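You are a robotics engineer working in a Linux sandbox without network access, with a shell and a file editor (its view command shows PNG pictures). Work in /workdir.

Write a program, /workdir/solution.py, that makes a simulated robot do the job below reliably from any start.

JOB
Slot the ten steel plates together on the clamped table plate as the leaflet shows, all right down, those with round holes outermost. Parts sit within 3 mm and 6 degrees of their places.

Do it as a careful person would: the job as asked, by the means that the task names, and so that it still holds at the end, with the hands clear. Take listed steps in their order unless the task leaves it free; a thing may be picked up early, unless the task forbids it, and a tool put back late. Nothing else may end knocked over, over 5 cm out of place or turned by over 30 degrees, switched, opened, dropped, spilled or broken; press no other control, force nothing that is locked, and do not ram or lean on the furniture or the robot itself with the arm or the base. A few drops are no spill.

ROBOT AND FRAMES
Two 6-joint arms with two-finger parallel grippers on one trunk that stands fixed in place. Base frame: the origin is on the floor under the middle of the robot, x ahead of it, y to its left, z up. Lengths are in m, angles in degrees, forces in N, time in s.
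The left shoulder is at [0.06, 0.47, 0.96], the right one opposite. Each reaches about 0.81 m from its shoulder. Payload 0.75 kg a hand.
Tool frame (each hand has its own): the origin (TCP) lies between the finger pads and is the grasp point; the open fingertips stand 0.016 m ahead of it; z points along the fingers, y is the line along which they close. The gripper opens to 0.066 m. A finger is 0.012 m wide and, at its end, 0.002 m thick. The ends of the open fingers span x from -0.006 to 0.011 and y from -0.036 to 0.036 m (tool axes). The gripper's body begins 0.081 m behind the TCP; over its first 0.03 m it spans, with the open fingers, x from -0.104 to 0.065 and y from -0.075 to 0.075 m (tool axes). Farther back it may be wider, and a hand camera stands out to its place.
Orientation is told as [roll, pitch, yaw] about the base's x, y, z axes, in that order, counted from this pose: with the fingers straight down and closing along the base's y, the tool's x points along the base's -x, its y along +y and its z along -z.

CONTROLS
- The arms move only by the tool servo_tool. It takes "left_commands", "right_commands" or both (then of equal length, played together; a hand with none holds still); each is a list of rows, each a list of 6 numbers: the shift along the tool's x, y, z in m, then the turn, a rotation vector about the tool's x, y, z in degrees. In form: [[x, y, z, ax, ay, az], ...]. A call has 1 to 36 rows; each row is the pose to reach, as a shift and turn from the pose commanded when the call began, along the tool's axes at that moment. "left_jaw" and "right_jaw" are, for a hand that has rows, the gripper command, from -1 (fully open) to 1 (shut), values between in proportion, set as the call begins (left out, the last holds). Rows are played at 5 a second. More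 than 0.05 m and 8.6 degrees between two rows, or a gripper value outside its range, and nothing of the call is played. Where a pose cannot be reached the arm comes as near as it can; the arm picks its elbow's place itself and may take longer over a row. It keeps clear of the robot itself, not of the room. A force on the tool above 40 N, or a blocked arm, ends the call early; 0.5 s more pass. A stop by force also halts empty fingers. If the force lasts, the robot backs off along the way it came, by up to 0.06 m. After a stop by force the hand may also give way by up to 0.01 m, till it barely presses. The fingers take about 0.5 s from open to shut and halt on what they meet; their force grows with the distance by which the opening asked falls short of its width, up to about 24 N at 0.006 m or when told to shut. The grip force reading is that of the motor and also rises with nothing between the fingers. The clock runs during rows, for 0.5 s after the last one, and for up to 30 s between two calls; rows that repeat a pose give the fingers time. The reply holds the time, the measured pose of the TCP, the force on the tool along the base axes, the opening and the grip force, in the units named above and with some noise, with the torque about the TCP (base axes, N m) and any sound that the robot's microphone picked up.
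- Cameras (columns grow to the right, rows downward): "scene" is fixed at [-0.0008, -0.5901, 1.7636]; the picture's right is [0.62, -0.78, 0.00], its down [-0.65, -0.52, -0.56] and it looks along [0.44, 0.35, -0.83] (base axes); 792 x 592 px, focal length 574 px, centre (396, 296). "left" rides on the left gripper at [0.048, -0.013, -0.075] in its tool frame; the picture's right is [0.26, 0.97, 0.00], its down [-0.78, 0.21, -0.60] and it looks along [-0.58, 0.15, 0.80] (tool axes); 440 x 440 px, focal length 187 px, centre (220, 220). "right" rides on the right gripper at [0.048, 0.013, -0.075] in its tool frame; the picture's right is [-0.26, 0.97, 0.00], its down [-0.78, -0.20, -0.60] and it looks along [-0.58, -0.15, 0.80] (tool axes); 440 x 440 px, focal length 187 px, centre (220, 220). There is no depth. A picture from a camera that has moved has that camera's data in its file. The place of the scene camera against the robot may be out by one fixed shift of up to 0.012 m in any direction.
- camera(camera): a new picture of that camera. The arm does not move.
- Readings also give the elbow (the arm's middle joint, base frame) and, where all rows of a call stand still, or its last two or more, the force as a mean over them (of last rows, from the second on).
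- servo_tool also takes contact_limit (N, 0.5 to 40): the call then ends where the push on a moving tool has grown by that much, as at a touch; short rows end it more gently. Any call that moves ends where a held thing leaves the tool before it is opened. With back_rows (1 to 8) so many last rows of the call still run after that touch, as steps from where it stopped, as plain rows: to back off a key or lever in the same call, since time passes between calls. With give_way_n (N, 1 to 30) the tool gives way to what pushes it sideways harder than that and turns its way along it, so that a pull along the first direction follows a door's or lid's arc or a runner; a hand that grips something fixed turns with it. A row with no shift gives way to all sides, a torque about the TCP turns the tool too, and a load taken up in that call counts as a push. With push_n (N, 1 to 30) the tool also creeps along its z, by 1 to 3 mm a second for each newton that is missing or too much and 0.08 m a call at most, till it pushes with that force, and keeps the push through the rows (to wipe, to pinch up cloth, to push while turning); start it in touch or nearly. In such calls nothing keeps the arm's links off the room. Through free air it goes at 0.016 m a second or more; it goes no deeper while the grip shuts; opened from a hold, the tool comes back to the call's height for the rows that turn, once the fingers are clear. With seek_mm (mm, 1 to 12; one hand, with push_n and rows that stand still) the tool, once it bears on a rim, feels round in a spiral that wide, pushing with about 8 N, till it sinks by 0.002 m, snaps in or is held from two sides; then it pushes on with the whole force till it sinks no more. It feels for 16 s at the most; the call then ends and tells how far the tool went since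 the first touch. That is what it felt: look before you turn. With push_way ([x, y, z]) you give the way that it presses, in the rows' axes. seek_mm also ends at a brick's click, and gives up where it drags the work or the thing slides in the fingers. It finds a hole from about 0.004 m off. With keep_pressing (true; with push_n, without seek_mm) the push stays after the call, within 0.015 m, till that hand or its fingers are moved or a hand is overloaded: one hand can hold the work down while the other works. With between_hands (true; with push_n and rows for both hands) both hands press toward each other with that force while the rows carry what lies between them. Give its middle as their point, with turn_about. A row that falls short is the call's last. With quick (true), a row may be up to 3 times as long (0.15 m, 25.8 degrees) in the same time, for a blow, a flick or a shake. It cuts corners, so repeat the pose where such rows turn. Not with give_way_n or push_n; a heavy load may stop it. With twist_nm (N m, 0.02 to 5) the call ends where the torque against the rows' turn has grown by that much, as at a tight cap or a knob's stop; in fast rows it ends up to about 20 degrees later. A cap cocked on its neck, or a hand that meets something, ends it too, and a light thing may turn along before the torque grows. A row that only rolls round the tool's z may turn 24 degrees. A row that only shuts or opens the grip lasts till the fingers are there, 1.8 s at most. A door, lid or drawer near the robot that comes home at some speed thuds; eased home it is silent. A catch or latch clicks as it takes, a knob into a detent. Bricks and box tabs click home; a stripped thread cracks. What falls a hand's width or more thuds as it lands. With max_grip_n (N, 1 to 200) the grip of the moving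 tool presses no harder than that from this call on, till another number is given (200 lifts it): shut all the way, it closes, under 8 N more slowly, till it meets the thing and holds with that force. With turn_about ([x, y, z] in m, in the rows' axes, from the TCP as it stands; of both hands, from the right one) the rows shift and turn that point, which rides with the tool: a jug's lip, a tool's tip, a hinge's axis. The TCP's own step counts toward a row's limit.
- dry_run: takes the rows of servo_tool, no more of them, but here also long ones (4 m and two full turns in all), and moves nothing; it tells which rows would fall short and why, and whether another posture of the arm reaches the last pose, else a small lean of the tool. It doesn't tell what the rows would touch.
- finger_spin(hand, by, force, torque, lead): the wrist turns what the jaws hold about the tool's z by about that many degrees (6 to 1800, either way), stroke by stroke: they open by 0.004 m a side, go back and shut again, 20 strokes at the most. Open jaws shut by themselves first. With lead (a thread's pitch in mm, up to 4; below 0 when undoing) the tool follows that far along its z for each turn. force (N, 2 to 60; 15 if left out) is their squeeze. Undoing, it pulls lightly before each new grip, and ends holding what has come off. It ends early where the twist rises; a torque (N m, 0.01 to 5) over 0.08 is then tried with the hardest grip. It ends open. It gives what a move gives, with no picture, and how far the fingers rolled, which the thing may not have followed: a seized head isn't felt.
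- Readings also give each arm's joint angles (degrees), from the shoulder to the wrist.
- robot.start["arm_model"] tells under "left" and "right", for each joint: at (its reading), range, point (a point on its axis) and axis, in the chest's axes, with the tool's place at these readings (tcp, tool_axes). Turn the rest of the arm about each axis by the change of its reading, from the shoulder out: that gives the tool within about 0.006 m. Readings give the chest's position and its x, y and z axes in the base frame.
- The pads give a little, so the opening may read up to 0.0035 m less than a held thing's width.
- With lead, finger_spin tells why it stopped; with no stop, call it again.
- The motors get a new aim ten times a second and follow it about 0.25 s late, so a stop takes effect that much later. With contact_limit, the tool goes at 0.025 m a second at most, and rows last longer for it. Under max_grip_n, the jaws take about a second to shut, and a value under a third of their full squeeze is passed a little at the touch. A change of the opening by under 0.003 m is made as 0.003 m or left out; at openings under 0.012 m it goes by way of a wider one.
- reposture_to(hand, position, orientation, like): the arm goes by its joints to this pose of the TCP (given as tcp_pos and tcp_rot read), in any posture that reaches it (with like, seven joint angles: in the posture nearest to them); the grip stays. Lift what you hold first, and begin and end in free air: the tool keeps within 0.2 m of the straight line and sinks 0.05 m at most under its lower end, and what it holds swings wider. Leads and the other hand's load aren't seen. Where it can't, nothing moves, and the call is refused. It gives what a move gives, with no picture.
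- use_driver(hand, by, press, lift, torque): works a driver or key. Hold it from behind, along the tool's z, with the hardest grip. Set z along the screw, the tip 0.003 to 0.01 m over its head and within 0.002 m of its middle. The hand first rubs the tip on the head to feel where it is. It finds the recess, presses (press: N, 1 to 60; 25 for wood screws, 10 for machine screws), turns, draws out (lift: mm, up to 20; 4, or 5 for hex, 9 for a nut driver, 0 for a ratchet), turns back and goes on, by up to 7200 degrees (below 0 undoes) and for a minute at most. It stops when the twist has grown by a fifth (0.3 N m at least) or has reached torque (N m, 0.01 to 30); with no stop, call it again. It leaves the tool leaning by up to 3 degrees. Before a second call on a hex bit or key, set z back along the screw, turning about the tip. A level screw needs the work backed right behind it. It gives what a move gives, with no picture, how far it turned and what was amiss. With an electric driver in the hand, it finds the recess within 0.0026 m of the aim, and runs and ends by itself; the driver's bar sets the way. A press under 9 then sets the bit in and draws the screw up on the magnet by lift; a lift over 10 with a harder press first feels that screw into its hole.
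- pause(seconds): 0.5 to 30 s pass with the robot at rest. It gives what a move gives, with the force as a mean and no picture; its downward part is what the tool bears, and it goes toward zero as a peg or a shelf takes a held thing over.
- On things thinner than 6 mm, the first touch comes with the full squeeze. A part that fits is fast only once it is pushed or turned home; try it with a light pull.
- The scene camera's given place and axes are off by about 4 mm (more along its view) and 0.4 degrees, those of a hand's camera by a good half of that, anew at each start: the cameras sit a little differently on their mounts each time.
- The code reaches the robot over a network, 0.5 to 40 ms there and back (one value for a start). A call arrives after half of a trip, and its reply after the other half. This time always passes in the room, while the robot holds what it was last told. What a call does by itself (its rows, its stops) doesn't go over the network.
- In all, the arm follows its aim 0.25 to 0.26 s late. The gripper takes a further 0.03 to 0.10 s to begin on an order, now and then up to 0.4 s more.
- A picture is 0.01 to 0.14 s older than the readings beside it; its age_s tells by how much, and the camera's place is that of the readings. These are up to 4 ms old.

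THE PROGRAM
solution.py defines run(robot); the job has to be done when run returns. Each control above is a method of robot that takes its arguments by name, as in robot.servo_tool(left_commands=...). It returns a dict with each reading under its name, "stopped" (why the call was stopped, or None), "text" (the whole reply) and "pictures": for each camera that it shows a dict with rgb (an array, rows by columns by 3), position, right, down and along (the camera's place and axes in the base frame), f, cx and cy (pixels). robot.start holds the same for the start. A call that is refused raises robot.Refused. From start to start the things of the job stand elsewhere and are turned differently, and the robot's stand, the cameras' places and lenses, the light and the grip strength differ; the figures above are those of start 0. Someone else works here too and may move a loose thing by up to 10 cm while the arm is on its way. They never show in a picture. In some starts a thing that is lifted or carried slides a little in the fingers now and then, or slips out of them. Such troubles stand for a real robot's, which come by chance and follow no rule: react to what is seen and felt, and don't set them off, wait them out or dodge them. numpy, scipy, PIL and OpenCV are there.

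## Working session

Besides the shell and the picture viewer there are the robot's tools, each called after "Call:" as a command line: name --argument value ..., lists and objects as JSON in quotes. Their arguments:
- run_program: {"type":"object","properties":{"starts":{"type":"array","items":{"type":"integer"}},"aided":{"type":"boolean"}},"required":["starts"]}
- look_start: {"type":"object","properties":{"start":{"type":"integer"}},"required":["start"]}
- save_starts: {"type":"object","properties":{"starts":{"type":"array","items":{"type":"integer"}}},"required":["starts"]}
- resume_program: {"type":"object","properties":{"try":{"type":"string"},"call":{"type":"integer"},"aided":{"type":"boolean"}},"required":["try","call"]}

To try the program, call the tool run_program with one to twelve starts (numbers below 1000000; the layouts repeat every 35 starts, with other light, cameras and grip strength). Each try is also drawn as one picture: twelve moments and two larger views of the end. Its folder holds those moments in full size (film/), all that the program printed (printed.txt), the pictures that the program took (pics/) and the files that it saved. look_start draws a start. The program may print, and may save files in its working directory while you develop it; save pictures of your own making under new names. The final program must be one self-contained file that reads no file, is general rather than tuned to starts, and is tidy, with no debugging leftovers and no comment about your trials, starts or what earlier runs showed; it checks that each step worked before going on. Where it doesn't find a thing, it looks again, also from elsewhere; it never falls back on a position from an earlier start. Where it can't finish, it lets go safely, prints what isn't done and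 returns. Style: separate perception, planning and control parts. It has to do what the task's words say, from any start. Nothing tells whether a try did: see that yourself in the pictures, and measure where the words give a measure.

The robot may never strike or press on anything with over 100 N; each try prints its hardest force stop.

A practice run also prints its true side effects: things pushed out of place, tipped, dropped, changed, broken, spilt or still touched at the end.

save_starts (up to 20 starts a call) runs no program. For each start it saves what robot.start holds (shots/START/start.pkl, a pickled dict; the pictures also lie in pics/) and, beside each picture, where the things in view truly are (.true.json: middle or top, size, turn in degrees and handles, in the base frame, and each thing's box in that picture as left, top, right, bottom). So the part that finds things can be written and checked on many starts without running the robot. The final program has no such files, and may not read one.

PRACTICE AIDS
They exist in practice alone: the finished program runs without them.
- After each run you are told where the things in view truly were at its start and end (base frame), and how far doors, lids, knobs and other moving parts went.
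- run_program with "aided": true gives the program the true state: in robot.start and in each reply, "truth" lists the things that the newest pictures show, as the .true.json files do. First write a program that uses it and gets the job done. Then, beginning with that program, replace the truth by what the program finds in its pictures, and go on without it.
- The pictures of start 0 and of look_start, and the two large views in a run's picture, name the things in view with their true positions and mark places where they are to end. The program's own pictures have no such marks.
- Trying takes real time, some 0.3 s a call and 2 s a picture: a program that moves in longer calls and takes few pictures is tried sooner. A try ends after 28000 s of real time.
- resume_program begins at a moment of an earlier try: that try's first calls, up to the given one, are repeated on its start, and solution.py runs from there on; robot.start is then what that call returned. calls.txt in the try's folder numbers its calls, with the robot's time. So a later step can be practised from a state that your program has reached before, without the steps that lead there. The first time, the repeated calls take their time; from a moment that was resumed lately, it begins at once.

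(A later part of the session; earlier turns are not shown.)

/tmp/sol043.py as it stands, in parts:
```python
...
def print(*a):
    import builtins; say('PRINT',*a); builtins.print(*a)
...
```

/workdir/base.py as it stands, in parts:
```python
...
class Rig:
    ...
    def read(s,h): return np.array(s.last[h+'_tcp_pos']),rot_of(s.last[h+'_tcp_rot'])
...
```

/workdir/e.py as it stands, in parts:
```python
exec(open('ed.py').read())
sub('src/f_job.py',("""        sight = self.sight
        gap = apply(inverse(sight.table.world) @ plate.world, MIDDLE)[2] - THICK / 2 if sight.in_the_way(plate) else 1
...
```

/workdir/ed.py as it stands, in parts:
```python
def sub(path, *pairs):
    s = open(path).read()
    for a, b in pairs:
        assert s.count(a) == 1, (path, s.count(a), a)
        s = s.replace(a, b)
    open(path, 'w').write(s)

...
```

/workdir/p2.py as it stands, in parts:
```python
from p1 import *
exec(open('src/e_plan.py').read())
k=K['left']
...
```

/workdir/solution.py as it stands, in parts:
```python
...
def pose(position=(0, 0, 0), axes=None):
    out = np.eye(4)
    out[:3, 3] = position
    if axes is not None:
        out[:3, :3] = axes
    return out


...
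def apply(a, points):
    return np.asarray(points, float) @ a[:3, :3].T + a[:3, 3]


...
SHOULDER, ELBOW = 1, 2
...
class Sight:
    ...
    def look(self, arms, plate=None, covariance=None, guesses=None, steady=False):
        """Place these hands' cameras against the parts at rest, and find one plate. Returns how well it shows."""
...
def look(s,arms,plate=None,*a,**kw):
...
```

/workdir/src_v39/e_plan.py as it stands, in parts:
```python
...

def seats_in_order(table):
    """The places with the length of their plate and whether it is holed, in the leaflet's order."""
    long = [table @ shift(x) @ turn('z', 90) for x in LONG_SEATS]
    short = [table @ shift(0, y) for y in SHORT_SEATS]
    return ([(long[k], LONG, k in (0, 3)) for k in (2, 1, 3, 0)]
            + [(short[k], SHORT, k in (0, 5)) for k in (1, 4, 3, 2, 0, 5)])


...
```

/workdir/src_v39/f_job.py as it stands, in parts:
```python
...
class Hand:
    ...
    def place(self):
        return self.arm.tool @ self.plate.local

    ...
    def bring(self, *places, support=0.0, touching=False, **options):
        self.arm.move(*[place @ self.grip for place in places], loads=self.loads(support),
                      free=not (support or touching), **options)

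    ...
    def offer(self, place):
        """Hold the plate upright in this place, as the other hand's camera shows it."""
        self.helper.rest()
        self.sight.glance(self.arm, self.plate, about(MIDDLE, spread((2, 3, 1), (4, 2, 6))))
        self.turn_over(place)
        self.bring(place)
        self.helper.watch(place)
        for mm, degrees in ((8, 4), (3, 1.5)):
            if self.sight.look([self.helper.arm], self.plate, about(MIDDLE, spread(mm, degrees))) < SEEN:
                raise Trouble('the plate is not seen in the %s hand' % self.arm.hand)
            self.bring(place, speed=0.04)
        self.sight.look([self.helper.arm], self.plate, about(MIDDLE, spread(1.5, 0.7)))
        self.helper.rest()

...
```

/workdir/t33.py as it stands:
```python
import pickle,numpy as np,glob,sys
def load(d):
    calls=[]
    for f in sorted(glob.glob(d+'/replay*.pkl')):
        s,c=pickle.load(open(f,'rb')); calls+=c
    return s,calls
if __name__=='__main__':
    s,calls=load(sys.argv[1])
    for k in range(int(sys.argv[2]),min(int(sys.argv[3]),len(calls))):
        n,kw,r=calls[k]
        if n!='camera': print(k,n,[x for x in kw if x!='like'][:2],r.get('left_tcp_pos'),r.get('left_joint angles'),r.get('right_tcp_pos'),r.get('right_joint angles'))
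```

Call:
run_program --starts '[5,10,7,22,25,27,13]' --aided true

```text
start 5: the program ran to its end; ended at 711 s after 370 calls; force stops 0; side effects: none; picture: runs/044_start5/film.png
truly, at the start (base frame, m): long holed plate middle [0.606, 0.31, 0.77], turned -90.0 degrees; long plain rib middle [0.502, 0.31, 0.77], turned -90.0 degrees; long plain rib middle [0.658, 0.31, 0.77], turned -90.0 degrees; long holed plate middle [0.554, 0.31, 0.77], turned -90.0 degrees; short holed plate middle [0.58, -0.277, 0.773], turned 0.0 degrees; short plain rib middle [0.58, -0.185, 0.773], turned 0.0 degrees; short plain rib middle [0.58, -0.231, 0.773], turned 0.0 degrees; short plain rib middle [0.58, -0.323, 0.773], turned 0.0 degrees; short plain rib middle [0.58, -0.415, 0.773], turned 0.0 degrees; short holed plate middle [0.58, -0.369, 0.773], turned 0.0 degrees; green tray middle [0.6, -0.625, 0.757], turned -90.0 degrees
truly, at the end (base frame, m): long holed plate middle [0.505, 0.005, 0.776], turned 90.0 degrees; long plain rib middle [0.555, 0.005, 0.776], turned -90.0 degrees; long plain rib middle [0.605, 0.005, 0.776], turned -90.0 degrees; long holed plate middle [0.655, 0.005, 0.776], turned -90.0 degrees; short holed plate middle [0.58, -0.277, 0.773], turned 0.0 degrees; short plain rib middle [0.58, -0.185, 0.773], turned 0.0 degrees; short plain rib middle [0.58, -0.231, 0.773], turned 0.0 degrees; short plain rib middle [0.58, -0.323, 0.773], turned 0.0 degrees; short plain rib middle [0.58, -0.415, 0.773], turned 0.0 degrees; short holed plate middle [0.58, -0.369, 0.773], turned 0.0 degrees
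Looking again, since injected drop
Not done: 6 plates are not slotted in, and 0 are not right down.

start 10: the program ran to its end; ended at 950 s after 379 calls; force stops 0; side effects: none; picture: runs/044_start10/film.png
truly, at the start (base frame, m): long holed plate middle [0.606, 0.31, 0.77], turned -90.0 degrees; long plain rib middle [0.502, 0.31, 0.77], turned -90.0 degrees; long plain rib middle [0.658, 0.31, 0.77], turned -90.0 degrees; long holed plate middle [0.554, 0.31, 0.77], turned -90.0 degrees; short holed plate middle [0.58, -0.277, 0.773], turned 0.0 degrees; short plain rib middle [0.58, -0.185, 0.773], turned 0.0 degrees; short plain rib middle [0.58, -0.231, 0.773], turned 0.0 degrees; short plain rib middle [0.58, -0.323, 0.773], turned 0.0 degrees; short plain rib middle [0.58, -0.415, 0.773], turned 0.0 degrees; short holed plate middle [0.58, -0.369, 0.773], turned 0.0 degrees; green tray middle [0.6, -0.625, 0.757], turned -90.0 degrees
truly, at the end (base frame, m): long holed plate middle [0.655, 0.005, 0.776], turned -90.0 degrees; long plain rib middle [0.555, 0.005, 0.776], turned -90.0 degrees; long plain rib middle [0.605, 0.005, 0.776], turned -90.0 degrees; long holed plate middle [0.523, 0.003, 0.756], turned -90.0 degrees; short holed plate middle [0.58, -0.277, 0.773], turned 0.0 degrees; short plain rib middle [0.58, -0.185, 0.773], turned 0.0 degrees; short plain rib middle [0.58, -0.231, 0.773], turned 0.0 degrees; short plain rib middle [0.58, -0.323, 0.773], turned 0.0 degrees; short plain rib middle [0.58, -0.415, 0.773], turned 0.0 degrees; short holed plate middle [0.58, -0.369, 0.773], turned 0.0 degrees
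Looking again, since injected drop
Looking again, since a fallen plate is hemmed in or out of reach
Looking again, since a fallen plate is hemmed in or out of reach
Looking again, since a fallen plate is hemmed in or out of reach
Looking again, since a fallen plate is hemmed in or out of reach
Giving up, since a fallen plate is hemmed in or out of reach
Not done: 7 plates are not slotted in, and 0 are not right down.

start 7: the program ran to its end; ended at 775 s after 365 calls; force stops 1, the hardest at 40 N; side effects: none; picture: runs/044_start7/film.png
truly, at the start (base frame, m): long holed plate middle [0.606, 0.31, 0.77], turned -90.0 degrees; long plain rib middle [0.502, 0.31, 0.77], turned -90.0 degrees; long plain rib middle [0.658, 0.31, 0.77], turned -90.0 degrees; long holed plate middle [0.554, 0.31, 0.77], turned -90.0 degrees; short holed plate middle [0.58, -0.277, 0.773], turned 0.0 degrees; short plain rib middle [0.58, -0.185, 0.773], turned 0.0 degrees; short plain rib middle [0.58, -0.231, 0.773], turned 0.0 degrees; short plain rib middle [0.58, -0.323, 0.773], turned 0.0 degrees; short plain rib middle [0.58, -0.415, 0.773], turned 0.0 degrees; short holed plate middle [0.58, -0.369, 0.773], turned 0.0 degrees
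truly, at the end (base frame, m): long holed plate middle [0.655, 0.006, 0.776], turned -90.0 degrees; long plain rib middle [0.555, 0.005, 0.776], turned 90.0 degrees; long plain rib middle [0.605, 0.006, 0.776], turned -90.0 degrees; long holed plate middle [0.554, 0.31, 0.77], turned -90.0 degrees; short holed plate middle [0.58, -0.277, 0.773], turned 0.0 degrees; short plain rib middle [0.58, -0.185, 0.773], turned 0.0 degrees; short plain rib middle [0.58, -0.231, 0.773], turned 0.0 degrees; short plain rib middle [0.58, -0.323, 0.773], turned 0.0 degrees; short plain rib middle [0.58, -0.415, 0.773], turned 0.0 degrees; short holed plate middle [0.58, -0.369, 0.773], turned 0.0 degrees
Looking again, since injected drop
Looking again, since injected drop
Looking again, since the left arm was stopped: stopped in row 1 (left hand): the force on the tool passed its limit at 40 N (the readings are from after the stop); the commanded pose is now the measured one
Not done: 7 plates are not slotted in, and 0 are not right down.

start 22: the program ran to its end; ended at 623 s after 340 calls; force stops 0; side effects: none; picture: runs/044_start22/film.png
truly, at the start (base frame, m): long holed plate middle [0.606, 0.31, 0.77], turned -90.0 degrees; long plain rib middle [0.502, 0.31, 0.77], turned -90.0 degrees; long plain rib middle [0.658, 0.31, 0.77], turned -90.0 degrees; long holed plate middle [0.554, 0.31, 0.77], turned -90.0 degrees; short holed plate middle [0.58, -0.277, 0.773], turned 0.0 degrees; short plain rib middle [0.58, -0.185, 0.773], turned 0.0 degrees; short plain rib middle [0.58, -0.231, 0.773], turned 0.0 degrees; short plain rib middle [0.58, -0.323, 0.773], turned 0.0 degrees; short plain rib middle [0.58, -0.415, 0.773], turned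 0.0 degrees; short holed plate middle [0.58, -0.369, 0.773], turned 0.0 degrees
truly, at the end (base frame, m): long holed plate middle [0.505, 0.005, 0.776], turned -90.0 degrees; long plain rib middle [0.555, 0.005, 0.776], turned -90.0 degrees; long plain rib middle [0.605, 0.005, 0.776], turned -90.0 degrees; long holed plate middle [0.655, 0.005, 0.776], turned -90.0 degrees; short holed plate middle [0.58, -0.277, 0.773], turned 0.0 degrees; short plain rib middle [0.58, -0.185, 0.773], turned 0.0 degrees; short plain rib middle [0.58, -0.231, 0.773], turned 0.0 degrees; short plain rib middle [0.58, -0.323, 0.773], turned 0.0 degrees; short plain rib middle [0.58, -0.415, 0.773], turned 0.0 degrees; short holed plate middle [0.58, -0.369, 0.773], turned 0.0 degrees
Looking again, since injected drop
Not done: 6 plates are not slotted in, and 0 are not right down.

start 25: the program ran to its end; ended at 1075 s after 571 calls; force stops 0; side effects: none; picture: runs/044_start25/film.png
truly, at the start (base frame, m): long holed plate middle [0.606, 0.31, 0.77], turned -90.0 degrees; long plain rib middle [0.502, 0.31, 0.77], turned -90.0 degrees; long plain rib middle [0.658, 0.31, 0.77], turned -90.0 degrees; long holed plate middle [0.554, 0.31, 0.77], turned -90.0 degrees; short holed plate middle [0.58, -0.277, 0.773], turned 0.0 degrees; short plain rib middle [0.58, -0.185, 0.773], turned 0.0 degrees; short plain rib middle [0.58, -0.231, 0.773], turned 0.0 degrees; short plain rib middle [0.58, -0.323, 0.773], turned 0.0 degrees; short plain rib middle [0.58, -0.415, 0.773], turned 0.0 degrees; short holed plate middle [0.58, -0.369, 0.773], turned 0.0 degrees; green tray middle [0.6, -0.625, 0.757], turned -90.0 degrees
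truly, at the end (base frame, m): long holed plate middle [0.655, 0.005, 0.776], turned -90.0 degrees; long plain rib middle [0.555, 0.005, 0.776], turned -90.0 degrees; long plain rib middle [0.605, 0.005, 0.776], turned -90.0 degrees; long holed plate middle [0.505, 0.005, 0.776], turned -90.0 degrees; short holed plate middle [0.58, -0.12, 0.779], turned 0.0 degrees; short plain rib middle [0.58, 0.03, 0.779], turned 0.0 degrees; short plain rib middle [0.58, 0.08, 0.779], turned 0.0 degrees; short plain rib middle [0.579, -0.301, 0.762], turned 0.0 degrees; short plain rib middle [0.58, -0.07, 0.779], turned 0.0 degrees; short holed plate middle [0.58, -0.369, 0.773], turned 0.0 degrees
Looking again, since injected drop
Not done: 2 plates are not slotted in, and 0 are not right down.

start 27: the program ran to its end; ended at 1693 s after 842 calls; force stops 4, the hardest at 45 N; side effects: none; picture: runs/044_start27/film.png
truly, at the start (base frame, m): long holed plate middle [0.606, 0.31, 0.77], turned -90.0 degrees; long plain rib middle [0.502, 0.31, 0.77], turned -90.0 degrees; long plain rib middle [0.658, 0.31, 0.77], turned -90.0 degrees; long holed plate middle [0.554, 0.31, 0.77], turned -90.0 degrees; short holed plate middle [0.58, -0.277, 0.773], turned 0.0 degrees; short plain rib middle [0.58, -0.185, 0.773], turned 0.0 degrees; short plain rib middle [0.58, -0.231, 0.773], turned 0.0 degrees; short plain rib middle [0.58, -0.323, 0.773], turned 0.0 degrees; short plain rib middle [0.58, -0.415, 0.773], turned 0.0 degrees; short holed plate middle [0.58, -0.369, 0.773], turned 0.0 degrees; green tray middle [0.6, -0.625, 0.757], turned -90.0 degrees
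truly, at the end (base frame, m): long holed plate middle [0.655, 0.005, 0.776], turned -90.0 degrees; long plain rib middle [0.555, 0.005, 0.776], turned -90.0 degrees; long plain rib middle [0.605, 0.005, 0.776], turned 90.0 degrees; long holed plate middle [0.505, 0.005, 0.776], turned -90.0 degrees; short holed plate middle [0.58, -0.277, 0.773], turned 0.0 degrees; short plain rib middle [0.58, -0.02, 0.779], turned 0.0 degrees; short plain rib middle [0.58, 0.03, 0.779], turned 0.0 degrees; short plain rib middle [0.58, 0.08, 0.779], turned 0.0 degrees; short plain rib middle [0.58, -0.07, 0.779], turned 0.0 degrees; short holed plate middle [0.58, -0.369, 0.773], turned 0.0 degrees
Looking again, since the left arm was stopped: stopped in row 8 (left hand): the held thing left the tool; the commanded pose is now the measured one
Once more, since the right arm was stopped: stopped in row 6 (right hand): the force on the tool passed its limit at 40 N (the readings are from after the stop); the commanded pose is now the measured one
Once more, since the right arm was stopped: stopped in row 5 (right hand): the force on the tool passed its limit at 45 N (the readings are from after the stop); the commanded pose is now the measured one
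Looking again, since the right arm was stopped: stopped in row 6 (right hand): the force on the tool passed its limit at 40 N (the readings are from after the stop); the commanded pose is now the measured one
Looking again, since the right arm was stopped: stopped in row 8 (right hand): the held thing left the tool; the commanded pose is now the measured one
Looking again, since the left arm was stopped: stopped in row 6 (left hand): the held thing left the tool; the commanded pose is now the measured one
Looking again, since injected drop
Not done: 2 plates are not slotted in, and 0 are not right down.

start 13: the program ran to its end; ended at 621 s after 314 calls; force stops 0; side effects: none; picture: runs/044_start13/film.png
truly, at the start (base frame, m): long holed plate middle [0.606, 0.31, 0.77], turned -90.0 degrees; long plain rib middle [0.502, 0.31, 0.77], turned -90.0 degrees; long plain rib middle [0.658, 0.31, 0.77], turned -90.0 degrees; long holed plate middle [0.554, 0.31, 0.77], turned -90.0 degrees; short holed plate middle [0.58, -0.277, 0.773], turned 0.0 degrees; short plain rib middle [0.58, -0.185, 0.773], turned 0.0 degrees; short plain rib middle [0.58, -0.231, 0.773], turned 0.0 degrees; short plain rib middle [0.58, -0.323, 0.773], turned 0.0 degrees; short plain rib middle [0.58, -0.415, 0.773], turned 0.0 degrees; short holed plate middle [0.58, -0.369, 0.773], turned 0.0 degrees
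truly, at the end (base frame, m): long holed plate middle [0.655, 0.005, 0.776], turned -90.0 degrees; long plain rib middle [0.605, 0.005, 0.776], turned -90.0 degrees; long plain rib middle [0.555, 0.005, 0.776], turned 90.0 degrees; long holed plate middle [0.554, 0.31, 0.77], turned -90.0 degrees; short holed plate middle [0.58, -0.277, 0.773], turned 0.0 degrees; short plain rib middle [0.58, -0.185, 0.773], turned 0.0 degrees; short plain rib middle [0.58, -0.231, 0.773], turned 0.0 degrees; short plain rib middle [0.58, -0.323, 0.773], turned 0.0 degrees; short plain rib middle [0.58, -0.415, 0.773], turned 0.0 degrees; short holed plate middle [0.58, -0.369, 0.773], turned 0.0 degrees
Looking again, since injected drop
Not done: 7 plates are not slotted in, and 0 are not right down.
```

```bash
cd /workdir && grep -n "PRINT" runs/044_start27/log.txt | cut -c1-100; awk '/PRINT/{f=1} f' runs/044_start27/log.txt | grep -v "^    0.17 .*74[0-9]\.[0-9 ]\]\|^    0.17 .*750\.\|surprise\|nudge\|> retreat\|^left_\|^right_\|^chest\|> take_stock\|> find_pl\|> straighten\|FAULT" | sed -e 's/ off \[[^]]*\]//' -e 's/ tabs \[\[.*\]\]//' | cut -c1-140 | sed -n 1,95p
```

```text
54:PRINT Looking again, since the left arm was stopped: stopped in row 8 (left hand): the held thing
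157:PRINT Once more, since the right arm was stopped: stopped in row 6 (right hand): the force on th
173:PRINT Once more, since the right arm was stopped: stopped in row 5 (right hand): the force on th
194:PRINT Looking again, since the right arm was stopped: stopped in row 6 (right hand): the force o
293:PRINT Looking again, since the right arm was stopped: stopped in row 8 (right hand): the held th
560:PRINT Looking again, since the left arm was stopped: stopped in row 6 (left hand): the held thin
795:PRINT Looking again, since injected drop
1062:PRINT Not done: 2 plates are not slotted in, and 0 are not right down.
PRINT Looking again, since the left arm was stopped: stopped in row 8 (left hand): the held thing left the tool; the commanded pose is now t
> let_go c41
   go r [-1.  -0.9  4.5  0.2  0.1 -0.3] q [ 44.  29.  91. -25.  15.  30.] F [0.6, -0.5, -5.8] w 0.0659
   go l [ -3.4   1.9 -15.1   1.    1.2  -0.3] q [ 36.  61.  31.  18.  58. 116.] F [-1.3, 1.0, -4.9] w 0.0129
SURVEY False table [-5.8  2.7 -7.7  0.   0.   0.2]
    0.27 True  [553.5 310.2 748.6] yaw 90.1 holes 0.67 [0.63 0.65 0.65 0.64 0.   0.   0.   0.  ]
    0.27 False  [501.5 310.1 748.4] yaw 90.0 holes 0.06 [0.52 0.57 0.56 0.5  0.   0.   0.   0.  ]
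    0.27 True  [605.5 310.3 748.5] yaw 90.0 holes 0.67 [0.65 0.57 0.66 0.64 0.15 0.   0.   0.  ]
    0.17 True  [ 578.  -366.6  751.6] yaw 179.4 holes 0.43 [0.   0.   0.   0.   0.62 0.62 0.58 0.56]
    0.17 False  [ 578.1 -411.4  752. ] yaw 179.2 holes 0.14 [0.   0.   0.   0.   0.46 0.54 0.64 0.43]
SURVEY True table [-5.8  2.7 -7.7  0.   0.   0.2]
    0.27 False  [602.3  -2.8 756.7] yaw 90.2 holes 0.01 [0.52 0.63 0.3  0.   0.53 0.47 0.01 0.1 ]
    0.27 True  [553.6 310.1 748.3] yaw 90.0 holes 0.67 [0.63 0.64 0.65 0.64 0.   0.   0.   0.  ]
    0.27 True  [605.6 310.2 748.2] yaw 90.0 holes 0.68 [0.66 0.58 0.66 0.62 0.2  0.   0.   0.  ]
    0.27 False  [501.5 310.1 748.1] yaw 90.0 holes 0.06 [0.53 0.57 0.56 0.5  0.   0.   0.   0.  ]
    0.17 True  [ 577.9 -366.7  751.4] yaw 179.4 holes 0.42 [0.   0.   0.   0.   0.63 0.63 0.59 0.55]
    0.17 False  [ 578.  -411.6  751.8] yaw 179.2 holes 0.14 [0.   0.   0.   0.   0.47 0.54 0.63 0.41]
=== plate [ 0.6  -0.    0.75] to [0.6  0.01 0.75] call 79
> haul c79
> reach_for c79
   go r [-0.4  1.4  0.3 -0.1 -0.1  0. ] q [ 32.  64.  33.  11.  73. 118.] F [3.5, 2.7, 3.8] w 0.0659
      plate moved [-0.  -0.3 -0.1 -0.1 -0.1  0.3] sup [0.76] ERR [0.5 0.2 0.1] yaw 0.1 tilt 90.9/90
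   go r [-0.7 -1.6 -3.5 -0.3  0.3  0.2] q [ 31.  64.  37.  11.  69. 118.] F [6.5, 3.7, 2.1] w 0.0659
      plate moved [-0.2  0.2 -0.2 -0.1 -0.1  0.1] sup [0.74] ERR [0.7 0.4 0.4] yaw -0.0 tilt 90.8/90
   go r [ 1.3 -1.2  5.  -0.   0.  -0. ] q [ 31.  65.  38.  11.  67. 118.] F [4.7, 1.6, 8.7] w 0.0655
> close_on c85
#27 c87 GLANCE [-0.3 -0.1  0.7 -0.6  0.2 -0.3] sup 0.68
   go r [ 0.2  2.3 -2.2  0.1 -0.3  0.4] q [ 39.  34.  92.  -0.  47. 159.] F [8.8, 8.3, -6.9] w 0.0495
   go r [ 0.2  0.2 -0.5 -0.2 -0.1  0.2] q [ 38.  33.  98.   3.  36. 156.] F [9.3, 7.8, -3.7] w 0.0495
> let_go c89
> withdraw c90
   go r [-1.7 -1.4 -3.2 -0.2  0.2  0.2] q [ 38.  29.  97.   2.  42. 156.] F [-0.8, -0.5, -7.0] w 0.0628
      plate moved [-1.4 -0.3 -4.7 -0.  -0.8 -0.7] sup [0.69 0.79] ERR [-0.5  0.1  0.2] yaw 0.4 tilt 91.1/90
> pick_up c97
> reach_for c97
   go r [-0.1 -0.2  0.5 -0.1  0.1 -0.1] q [ 42.  55.  50.   2.  62. 163.] F [2.5, 1.9, 3.7] w 0.0655
      plate moved [-0.2  0.1 -0.3 -0.2 -0.1  0. ] sup [0.74] ERR [-0.1  0.2  0.4] yaw 0.3 tilt 90.9/90
   go r [ 0.5  0.6  1.7 -0.1  0.   0.1] q [ 42.  56.  53.   3.  58. 162.] F [1.9, 1.6, 3.3] w 0.0655
      plate moved [-0.  -0.1  0.1 -0.2  0.   0. ] sup [0.7] ERR [-0.2  0.3  0.3] yaw 0.3 tilt 90.7/90
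   go r [ 0.5  0.5  5.1  0.1 -0.1  0. ] q [ 42.  57.  53.   3.  56. 162.] F [2.6, 0.8, 8.5] w 0.0655
> close_on c103
#31 c105 GLANCE [ 0.  -0.2  0.8 -0.5 -0.2  0.1] sup 0.66
> carry c105
   go r [ 1.4  0.8  4.3  0.5 -1.   0. ] q [ 39.  57.  47.  12.  66. 157.] F [-6.8, -4.1, -7.0] w 0.0495
   go r [ 2.6 -0.8  9.9  0.4 -0.9  0. ] q [ 38.  56.  40.  15.  74. 157.] F [-8.4, -7.0, -7.3] w 0.0495
   go r [ 0.1 -0.1 -3.2 -0.   0.3  0. ] q [ 39.  56.  42.  13.  73. 157.] F [4.6, 3.6, -2.5] w 0.0495
   go r [ 1.7  0.7  4.4  0.3 -0.4  0.1] q [ 38.  56.  41.  14.  74. 157.] F [-5.7, -3.9, -8.0] w 0.0495
   go r [ 1.1 -0.5  1.5  0.4 -0.5 -0.3] q [38. 56. 40. 10. 91. 88.] F [-5.3, -3.1, -7.8] w 0.0495
   go r [ 2.5  1.9  3.6  0.9 -1.1 -0. ] q [ 38.  56.  39.  10. 101.  90.] F [7.2, 5.5, -5.7] w 0.0495
   go r [-0.3  0.3 -0.5  0.5 -0.4  0.2] q [ 38.  56.  39.  10. 111.  92.] F [0.7, 1.0, -3.8] w 0.0495
   go r [-1.  -0.3  0.3  0.1 -0.1  0.2] q [ 31.  18.  76.   5.  73. 150.] F [12.1, 7.9, -0.1] w 0.0495
> offer c113
#32 c114 GLANCE [-0.2 -0.3  0.1 -0.4 -0.1  0.1] sup 0.63
> turn_over c114
   go r [-0.3 -0.1 -0.4 -0.  -0.2 -0. ] q [ 31.  18.  76.   5.  73. 150.] F [-3.9, -1.3, -3.7] w 0.0495
   go r [-0.4 -1.   0.8 -0.1 -0.4 -0.3] q [ 65.  59.  48. -96.  79.  19.] F [-8.0, -17.2, -2.1] w 0.0495
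   go r [-0.3  0.5  2.4  0.2 -0.5 -0.1] q [ 65.  66.  46. -97.  80.  25.] F [-7.2, -17.9, -0.1] w 0.0495
      plate moved [-1.8 -6.7  5.5 -3.5 -1.7 -7.4] sup [0.59] ERR [-0.9 -0.9 -0. ] yaw 0.5 tilt 4.4/4
   STOPPED call 121 time_s: 366.3
PRINT Once more, since the right arm was stopped: stopped in row 6 (right hand): the force on the tool passed its limit at 40 N (the reading
> offer c121
#34 c123 GLANCE [-0.2  5.5 -4.1  3.8  2.1  3.9] sup 0.75
> turn_over c123
   STOPPED call 124 time_s: 369.5
PRINT Once more, since the right arm was stopped: stopped in row 5 (right hand): the force on the tool passed its limit at 45 N (the reading
> offer c124
#35 c125 GLANCE [ 0.  -0.  -0.1 -0.3 -0.  -0. ] sup 0.74
> turn_over c125
   go r [ 1.8  2.8 -6.8 -0.4  0.3 -0. ] q [  54.   18.  119. -108.   68.   40.] F [4.3, 8.3, -8.3] w 0.0495
   go r [ 2.   1.7 -8.8 -0.3  0.6  0.3] q [ 65.  56.  53. -97.  75.  23.] F [-3.2, -5.7, -2.8] w 0.0495
   go r [ 1.   0.3 -6.  -0.4  0.5  0.3] q [ 65.  63.  53. -99.  76.  30.] F [-6.9, -15.5, 1.6] w 0.0495
      plate moved [-0.4 -8.9  6.5 -3.9 -1.8 -4. ] sup [0.72] ERR [-0.6  0.4 -0.8] yaw 0.4 tilt 3.7/4
   STOPPED call 132 time_s: 389.8
PRINT Looking again, since the right arm was stopped: stopped in row 6 (right hand): the force on the tool passed its limit at 40 N (the rea
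> put_back c132
> lay_back c133
> turn_over c133
   STOPPED call 134 time_s: 392.4
   STOPPED call 135 time_s: 394.6

> let_go c135
> withdraw c136
   go r [ -1.4  -2.3 -17.4  -1.    1.7   0.1] q [  64.   59.   76. -100.   72.   35.] F [4.9, 10.2, -7.3] w 0.0628
   go r [  1.6  -3.7 -18.9  -1.2   2.1   0.3] q [ 64.  51.  80. -97.  69.  29.] F [1.1, 0.8, -4.8] w 0.0628
SURVEY False table [-5.8  2.7 -7.7  0.   0.   0.2]
    0.27 False  [501.5 310.2 748.3] yaw 90.0 holes 0.05 [0.53 0.59 0.57 0.53 0.   0.   0.   0.  ]
    0.27 True  [553.5 310.2 748.5] yaw 90.0 holes 0.66 [0.62 0.64 0.64 0.63 0.   0.   0.   0.  ]
    0.27 True  [605.7 310.4 748.3] yaw 90.0 holes 0.68 [0.64 0.57 0.66 0.61 0.17 0.   0.   0.  ]
SURVEY True table [-5.8  2.7 -7.7  0.   0.   0.2]
    0.27 False  [506.3 -48.7 759.1] yaw 93.6 holes 0.00 [0.46 0.54 0.37 0.   0.52 0.47 0.18 0.68]
    0.27 True  [553.6 310.2 748.4] yaw 90.0 holes 0.66 [0.63 0.65 0.65 0.64 0.   0.   0.   0.  ]
    0.27 True  [605.8 310.3 748.2] yaw 90.0 holes 0.69 [0.63 0.58 0.66 0.62 0.19 0.   0.   0.  ]
    0.27 False  [501.6 310.2 748.1] yaw 90.0 holes 0.05 [0.53 0.59 0.55 0.53 0.   0.   0.   0.  ]
=== plate [ 0.5  -0.05  0.75] to [0.6  0.01 0.75] call 171
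> pick_up c171
```

```bash
cd /workdir && sed -n 145,225p runs/044_start27/log.txt | grep -v "^left_\(tcp_rot\|mom\|grip\|width\|elbow\|wrist\)" | cut -c1-160; python3 - <<'EOF'
from t33 import *
s,c=load('runs/044_start27')
for k in range(116,136):
    n,kw,r=c[k]
    if n!='camera': print(k,n,r['right_tcp_pos'],r['right_joint angles'],r['right_wrist_force'],r['right_moment'],r['stopped'] and r['stopped'][:30])
EOF
python3 - <<'EOF'
import cv2,numpy as np
cv2.imwrite('/workdir/v/m.jpg',np.hstack([cv2.resize(cv2.imread('/workdir/runs/044_start27/'+f),(660,660)) for f in ('f033_left.jpg','f034_right.jpg')]))
EOF
```

```text
   STOPPED call 121 time_s: 366.3
left_tcp_pos: [0.4165, 0.0651, 1.0513]
left_joint angles: [56.1, 14.2, 0.0, 81.6, -26.0, 53.0, 40.8]
right_tcp_pos: [0.4916, 0.0041, 0.8723]
right_tcp_rot: [-88.5, 3.5, 82.6]
right_wrist_force: [-4.1, -9.3,
PRINT Once more, since the right arm was stopped: stopped in row 6 (right hand): the force on the tool passed its limit at 40 N (the readings are from after the
> offer c121
#34 c123 GLANCE [-0.2  5.5 -4.1  3.8  2.1  3.9] sup 0.75
> turn_over c123
   STOPPED call 124 time_s: 369.5
left_tcp_pos: [0.4046, 0.2919, 0.9947]
left_joint angles: [27.8, 7.6, 0.0, 93.0, -1.0, 81.1, -2.3]
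right_tcp_pos: [0.4827, -0.0364, 0.8259]
right_tcp_rot: [-86.2, 9.2, 82.5]
right_wrist_force: [-4.7, -9.4, -0.3
PRINT Once more, since the right arm was stopped: stopped in row 5 (right hand): the force on the tool passed its limit at 45 N (the readings are from after the
> offer c124
#35 c125 GLANCE [ 0.  -0.  -0.1 -0.3 -0.  -0. ] sup 0.74
> turn_over c125
   go r [ 1.8  2.8 -6.8 -0.4  0.3 -0. ] q [  54.   18.  119. -108.   68.   40.] F [4.3, 8.3, -8.3] w 0.0495
   go r [ 2.   1.7 -8.8 -0.3  0.6  0.3] q [ 65.  56.  53. -97.  75.  23.] F [-3.2, -5.7, -2.8] w 0.0495
   go r [ 1.   0.3 -6.  -0.4  0.5  0.3] q [ 65.  63.  53. -99.  76.  30.] F [-6.9, -15.5, 1.6] w 0.0495
#36 c131  l surprise [ 0.3  1.5 -0.8 -0.1  0.  -0.2] sup 0.62
      plate moved [-0.4 -8.9  6.5 -3.9 -1.8 -4. ] sup [0.72] off [ -0.1  85.3 140.2  -3.4  -1.4  -3.7] tabs [[90.1, 132.8], [83.8, 135.4]] ERR [-0.6  0.4 -0.8] 
   STOPPED call 132 time_s: 389.8
left_tcp_pos: [0.4433, 0.0644, 1.0436]
left_joint angles: [50.0, 17.9, 0.0, 75.8, -11.7, 53.4, 19.0]
right_tcp_pos: [0.4875, 0.006, 0.8649]
right_tcp_rot: [-87.1, 4.0, 85.0]
right_wrist_force: [-5.7, -12.
PRINT Looking again, since the right arm was stopped: stopped in row 6 (right hand): the force on the tool passed its limit at 40 N (the readings are from after
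> take_stock c132
> put_back c132
> lay_back c133
> turn_over c133
   STOPPED call 134 time_s: 392.4
left_tcp_pos: [0.4038, 0.292, 0.9942]
left_joint angles: [27.8, 7.5, 0.0, 93.3, -0.9, 80.9, -2.2]
right_tcp_pos: [0.4775, -0.041, 0.8179]
right_tcp_rot: [-84.1, 9.8, 84.6]
right_wrist_force: [-3.9, -8.9, 0.4]
   STOPPED call 135 time_s: 394.6
left_tcp_pos: [0.4039, 0.292, 0.9942]
left_joint angles: [27.8, 7.5, 0.0, 93.3, -0.9, 80.9, -2.2]
right_tcp_pos: [0.4778, -0.0389, 0.8041]
right_tcp_rot: [-85.0, 9.4, 84.4]
right_wrist_force: [4.5, 9.3, 0.1]

> let_go c135
> withdraw c136
116 servo_tool [0.4954, 0.0085, 0.99] [65.3, 58.5, 0.0, 47.7, -95.7, 79.1, 19.3] [-8.0, -17.2, -2.1] [-0.07, -0.17, -0.1] None
117 servo_tool [0.4953, 0.0104, 0.9223] [65.3, 66.1, 0.0, 46.1, -96.9, 79.7, 25.4] [-7.2, -17.9, -0.1] [0.05, 0.23, 0.17] None
118 reposture_to [0.4952, 0.0104, 0.9223] [65.3, 66.2, 0.0, 46.0, -96.9, 79.8, 25.4] [-5.8, -15.7, 0.1] [0.02, 0.21, 0.2] None
120 servo_tool [0.4916, 0.0041, 0.8723] [65.0, 64.7, 0.0, 56.9, -98.1, 74.4, 29.0] [-4.1, -9.3, -1.1] [-0.02, 0.09, 0.29] stopped in row 6 (right hand):
121 reposture_to [0.4919, 0.0043, 0.8732] [65.0, 64.7, 0.0, 56.8, -98.0, 74.4, 28.9] [-4.0, -11.3, -0.1] [-0.01, 0.09, 0.28] None
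123 servo_tool [0.4827, -0.0364, 0.8259] [64.0, 62.9, 0.0, 70.0, -99.6, 74.4, 34.4] [-4.7, -9.4, -0.3] [-0.06, -0.04, 0.0] stopped in row 5 (right hand):
125 servo_tool [0.4649, -0.2129, 0.9935] [54.0, 18.0, 0.0, 119.1, -108.2, 68.5, 39.9] [4.3, 8.3, -8.3] [0.01, -0.05, -0.27] None
126 servo_tool [0.4636, -0.214, 0.9908] [54.2, 21.4, 0.0, 119.8, -112.7, 75.1, 55.9] [-1.5, -2.2, 0.3] [-0.02, 0.32, 0.15] None
127 servo_tool [0.4984, 0.0117, 0.981] [64.8, 56.5, 0.0, 53.2, -97.4, 75.0, 22.6] [-3.2, -5.7, -2.8] [-0.05, -0.15, -0.21] None
128 servo_tool [0.4973, 0.0103, 0.914] [64.8, 63.4, 0.0, 53.1, -99.2, 75.9, 29.5] [-6.9, -15.5, 1.6] [0.01, 0.24, 0.15] None
129 reposture_to [0.4974, 0.0102, 0.9142] [64.8, 63.5, 0.0, 52.8, -99.2, 76.1, 29.6] [-5.7, -13.9, -0.3] [-0.06, 0.19, 0.21] None
131 servo_tool [0.4875, 0.006, 0.8649] [65.1, 63.4, 0.0, 60.2, -98.7, 72.1, 30.4] [-5.7, -12.3, -0.3] [-0.03, 0.1, 0.29] stopped in row 6 (right hand):
132 reposture_to [0.4876, 0.0061, 0.8651] [65.1, 63.4, 0.0, 60.2, -98.6, 72.1, 30.5] [-1.1, -2.4, -1.6] [-0.07, 0.07, 0.11] None
133 servo_tool [0.4775, -0.041, 0.8179] [64.0, 61.2, 0.0, 74.3, -100.1, 72.2, 36.2] [-3.9, -8.9, 0.4] [-0.07, -0.07, 0.07] stopped in row 5 (right hand):
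134 servo_tool [0.4778, -0.0389, 0.8041] [64.1, 64.1, 0.0, 71.9, -100.7, 73.1, 37.3] [4.5, 9.3, 0.1] [0.04, 0.72, -0.23] stopped in row 1 (right hand):
135 servo_tool [0.4777, -0.0389, 0.8041] [64.1, 64.0, 0.0, 72.2, -101.0, 73.0, 37.7] [3.5, 8.7, -0.8] [0.04, 0.33, -0.19] None
```

View /workdir/v/m.jpg

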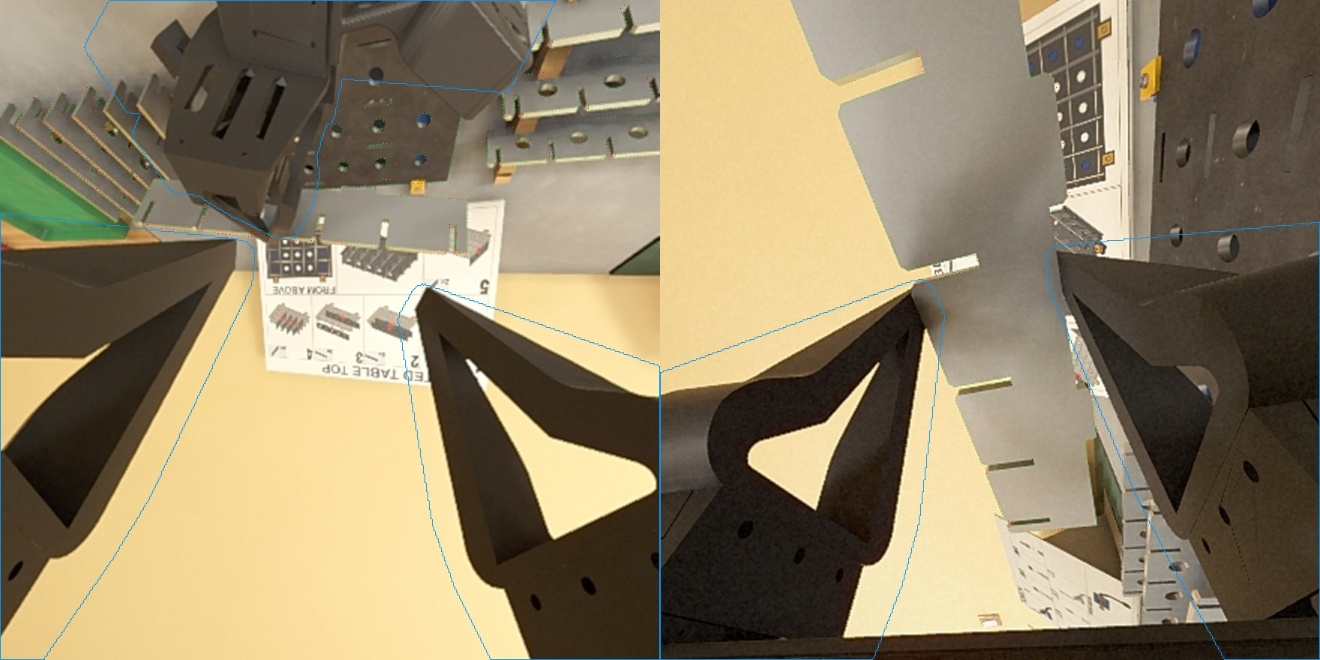

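```bash
cd /workdir && python3 - <<'EOF'
exec(open('ed.py').read())
sub('src/f_job.py',("""            self.bring(place, speed=0.04)
        self.sight.look([self.helper.arm]""","""            self.bring(turned_like(self.arm, self.place, place), speed=0.04, resting=[SHOULDER])
        self.sight.look([self.helper.arm]"""),
('''"""Hold the plate upright in this place, as the other hand's camera shows it."""''','''"""Hold the plate up near this place, and upright as the other hand's camera shows it."""'''))
sub('src/e_plan.py',("""def seats_in_order(table):""","""def turned_like(arm, place, wanted):
    \"\"\"A held plate's place once the wrist alone has turned it as in the wanted place.\"\"\"
    wrist = apply(arm.tool, arm.kinematics.wrist)
    return pose(wrist, wanted[:3, :3] @ place[:3, :3].T) @ pose(-wrist) @ place


def seats_in_order(table):"""))
EOF
./mk.sh; grep -c INJECT solution.py
```

```text
imports
0
```

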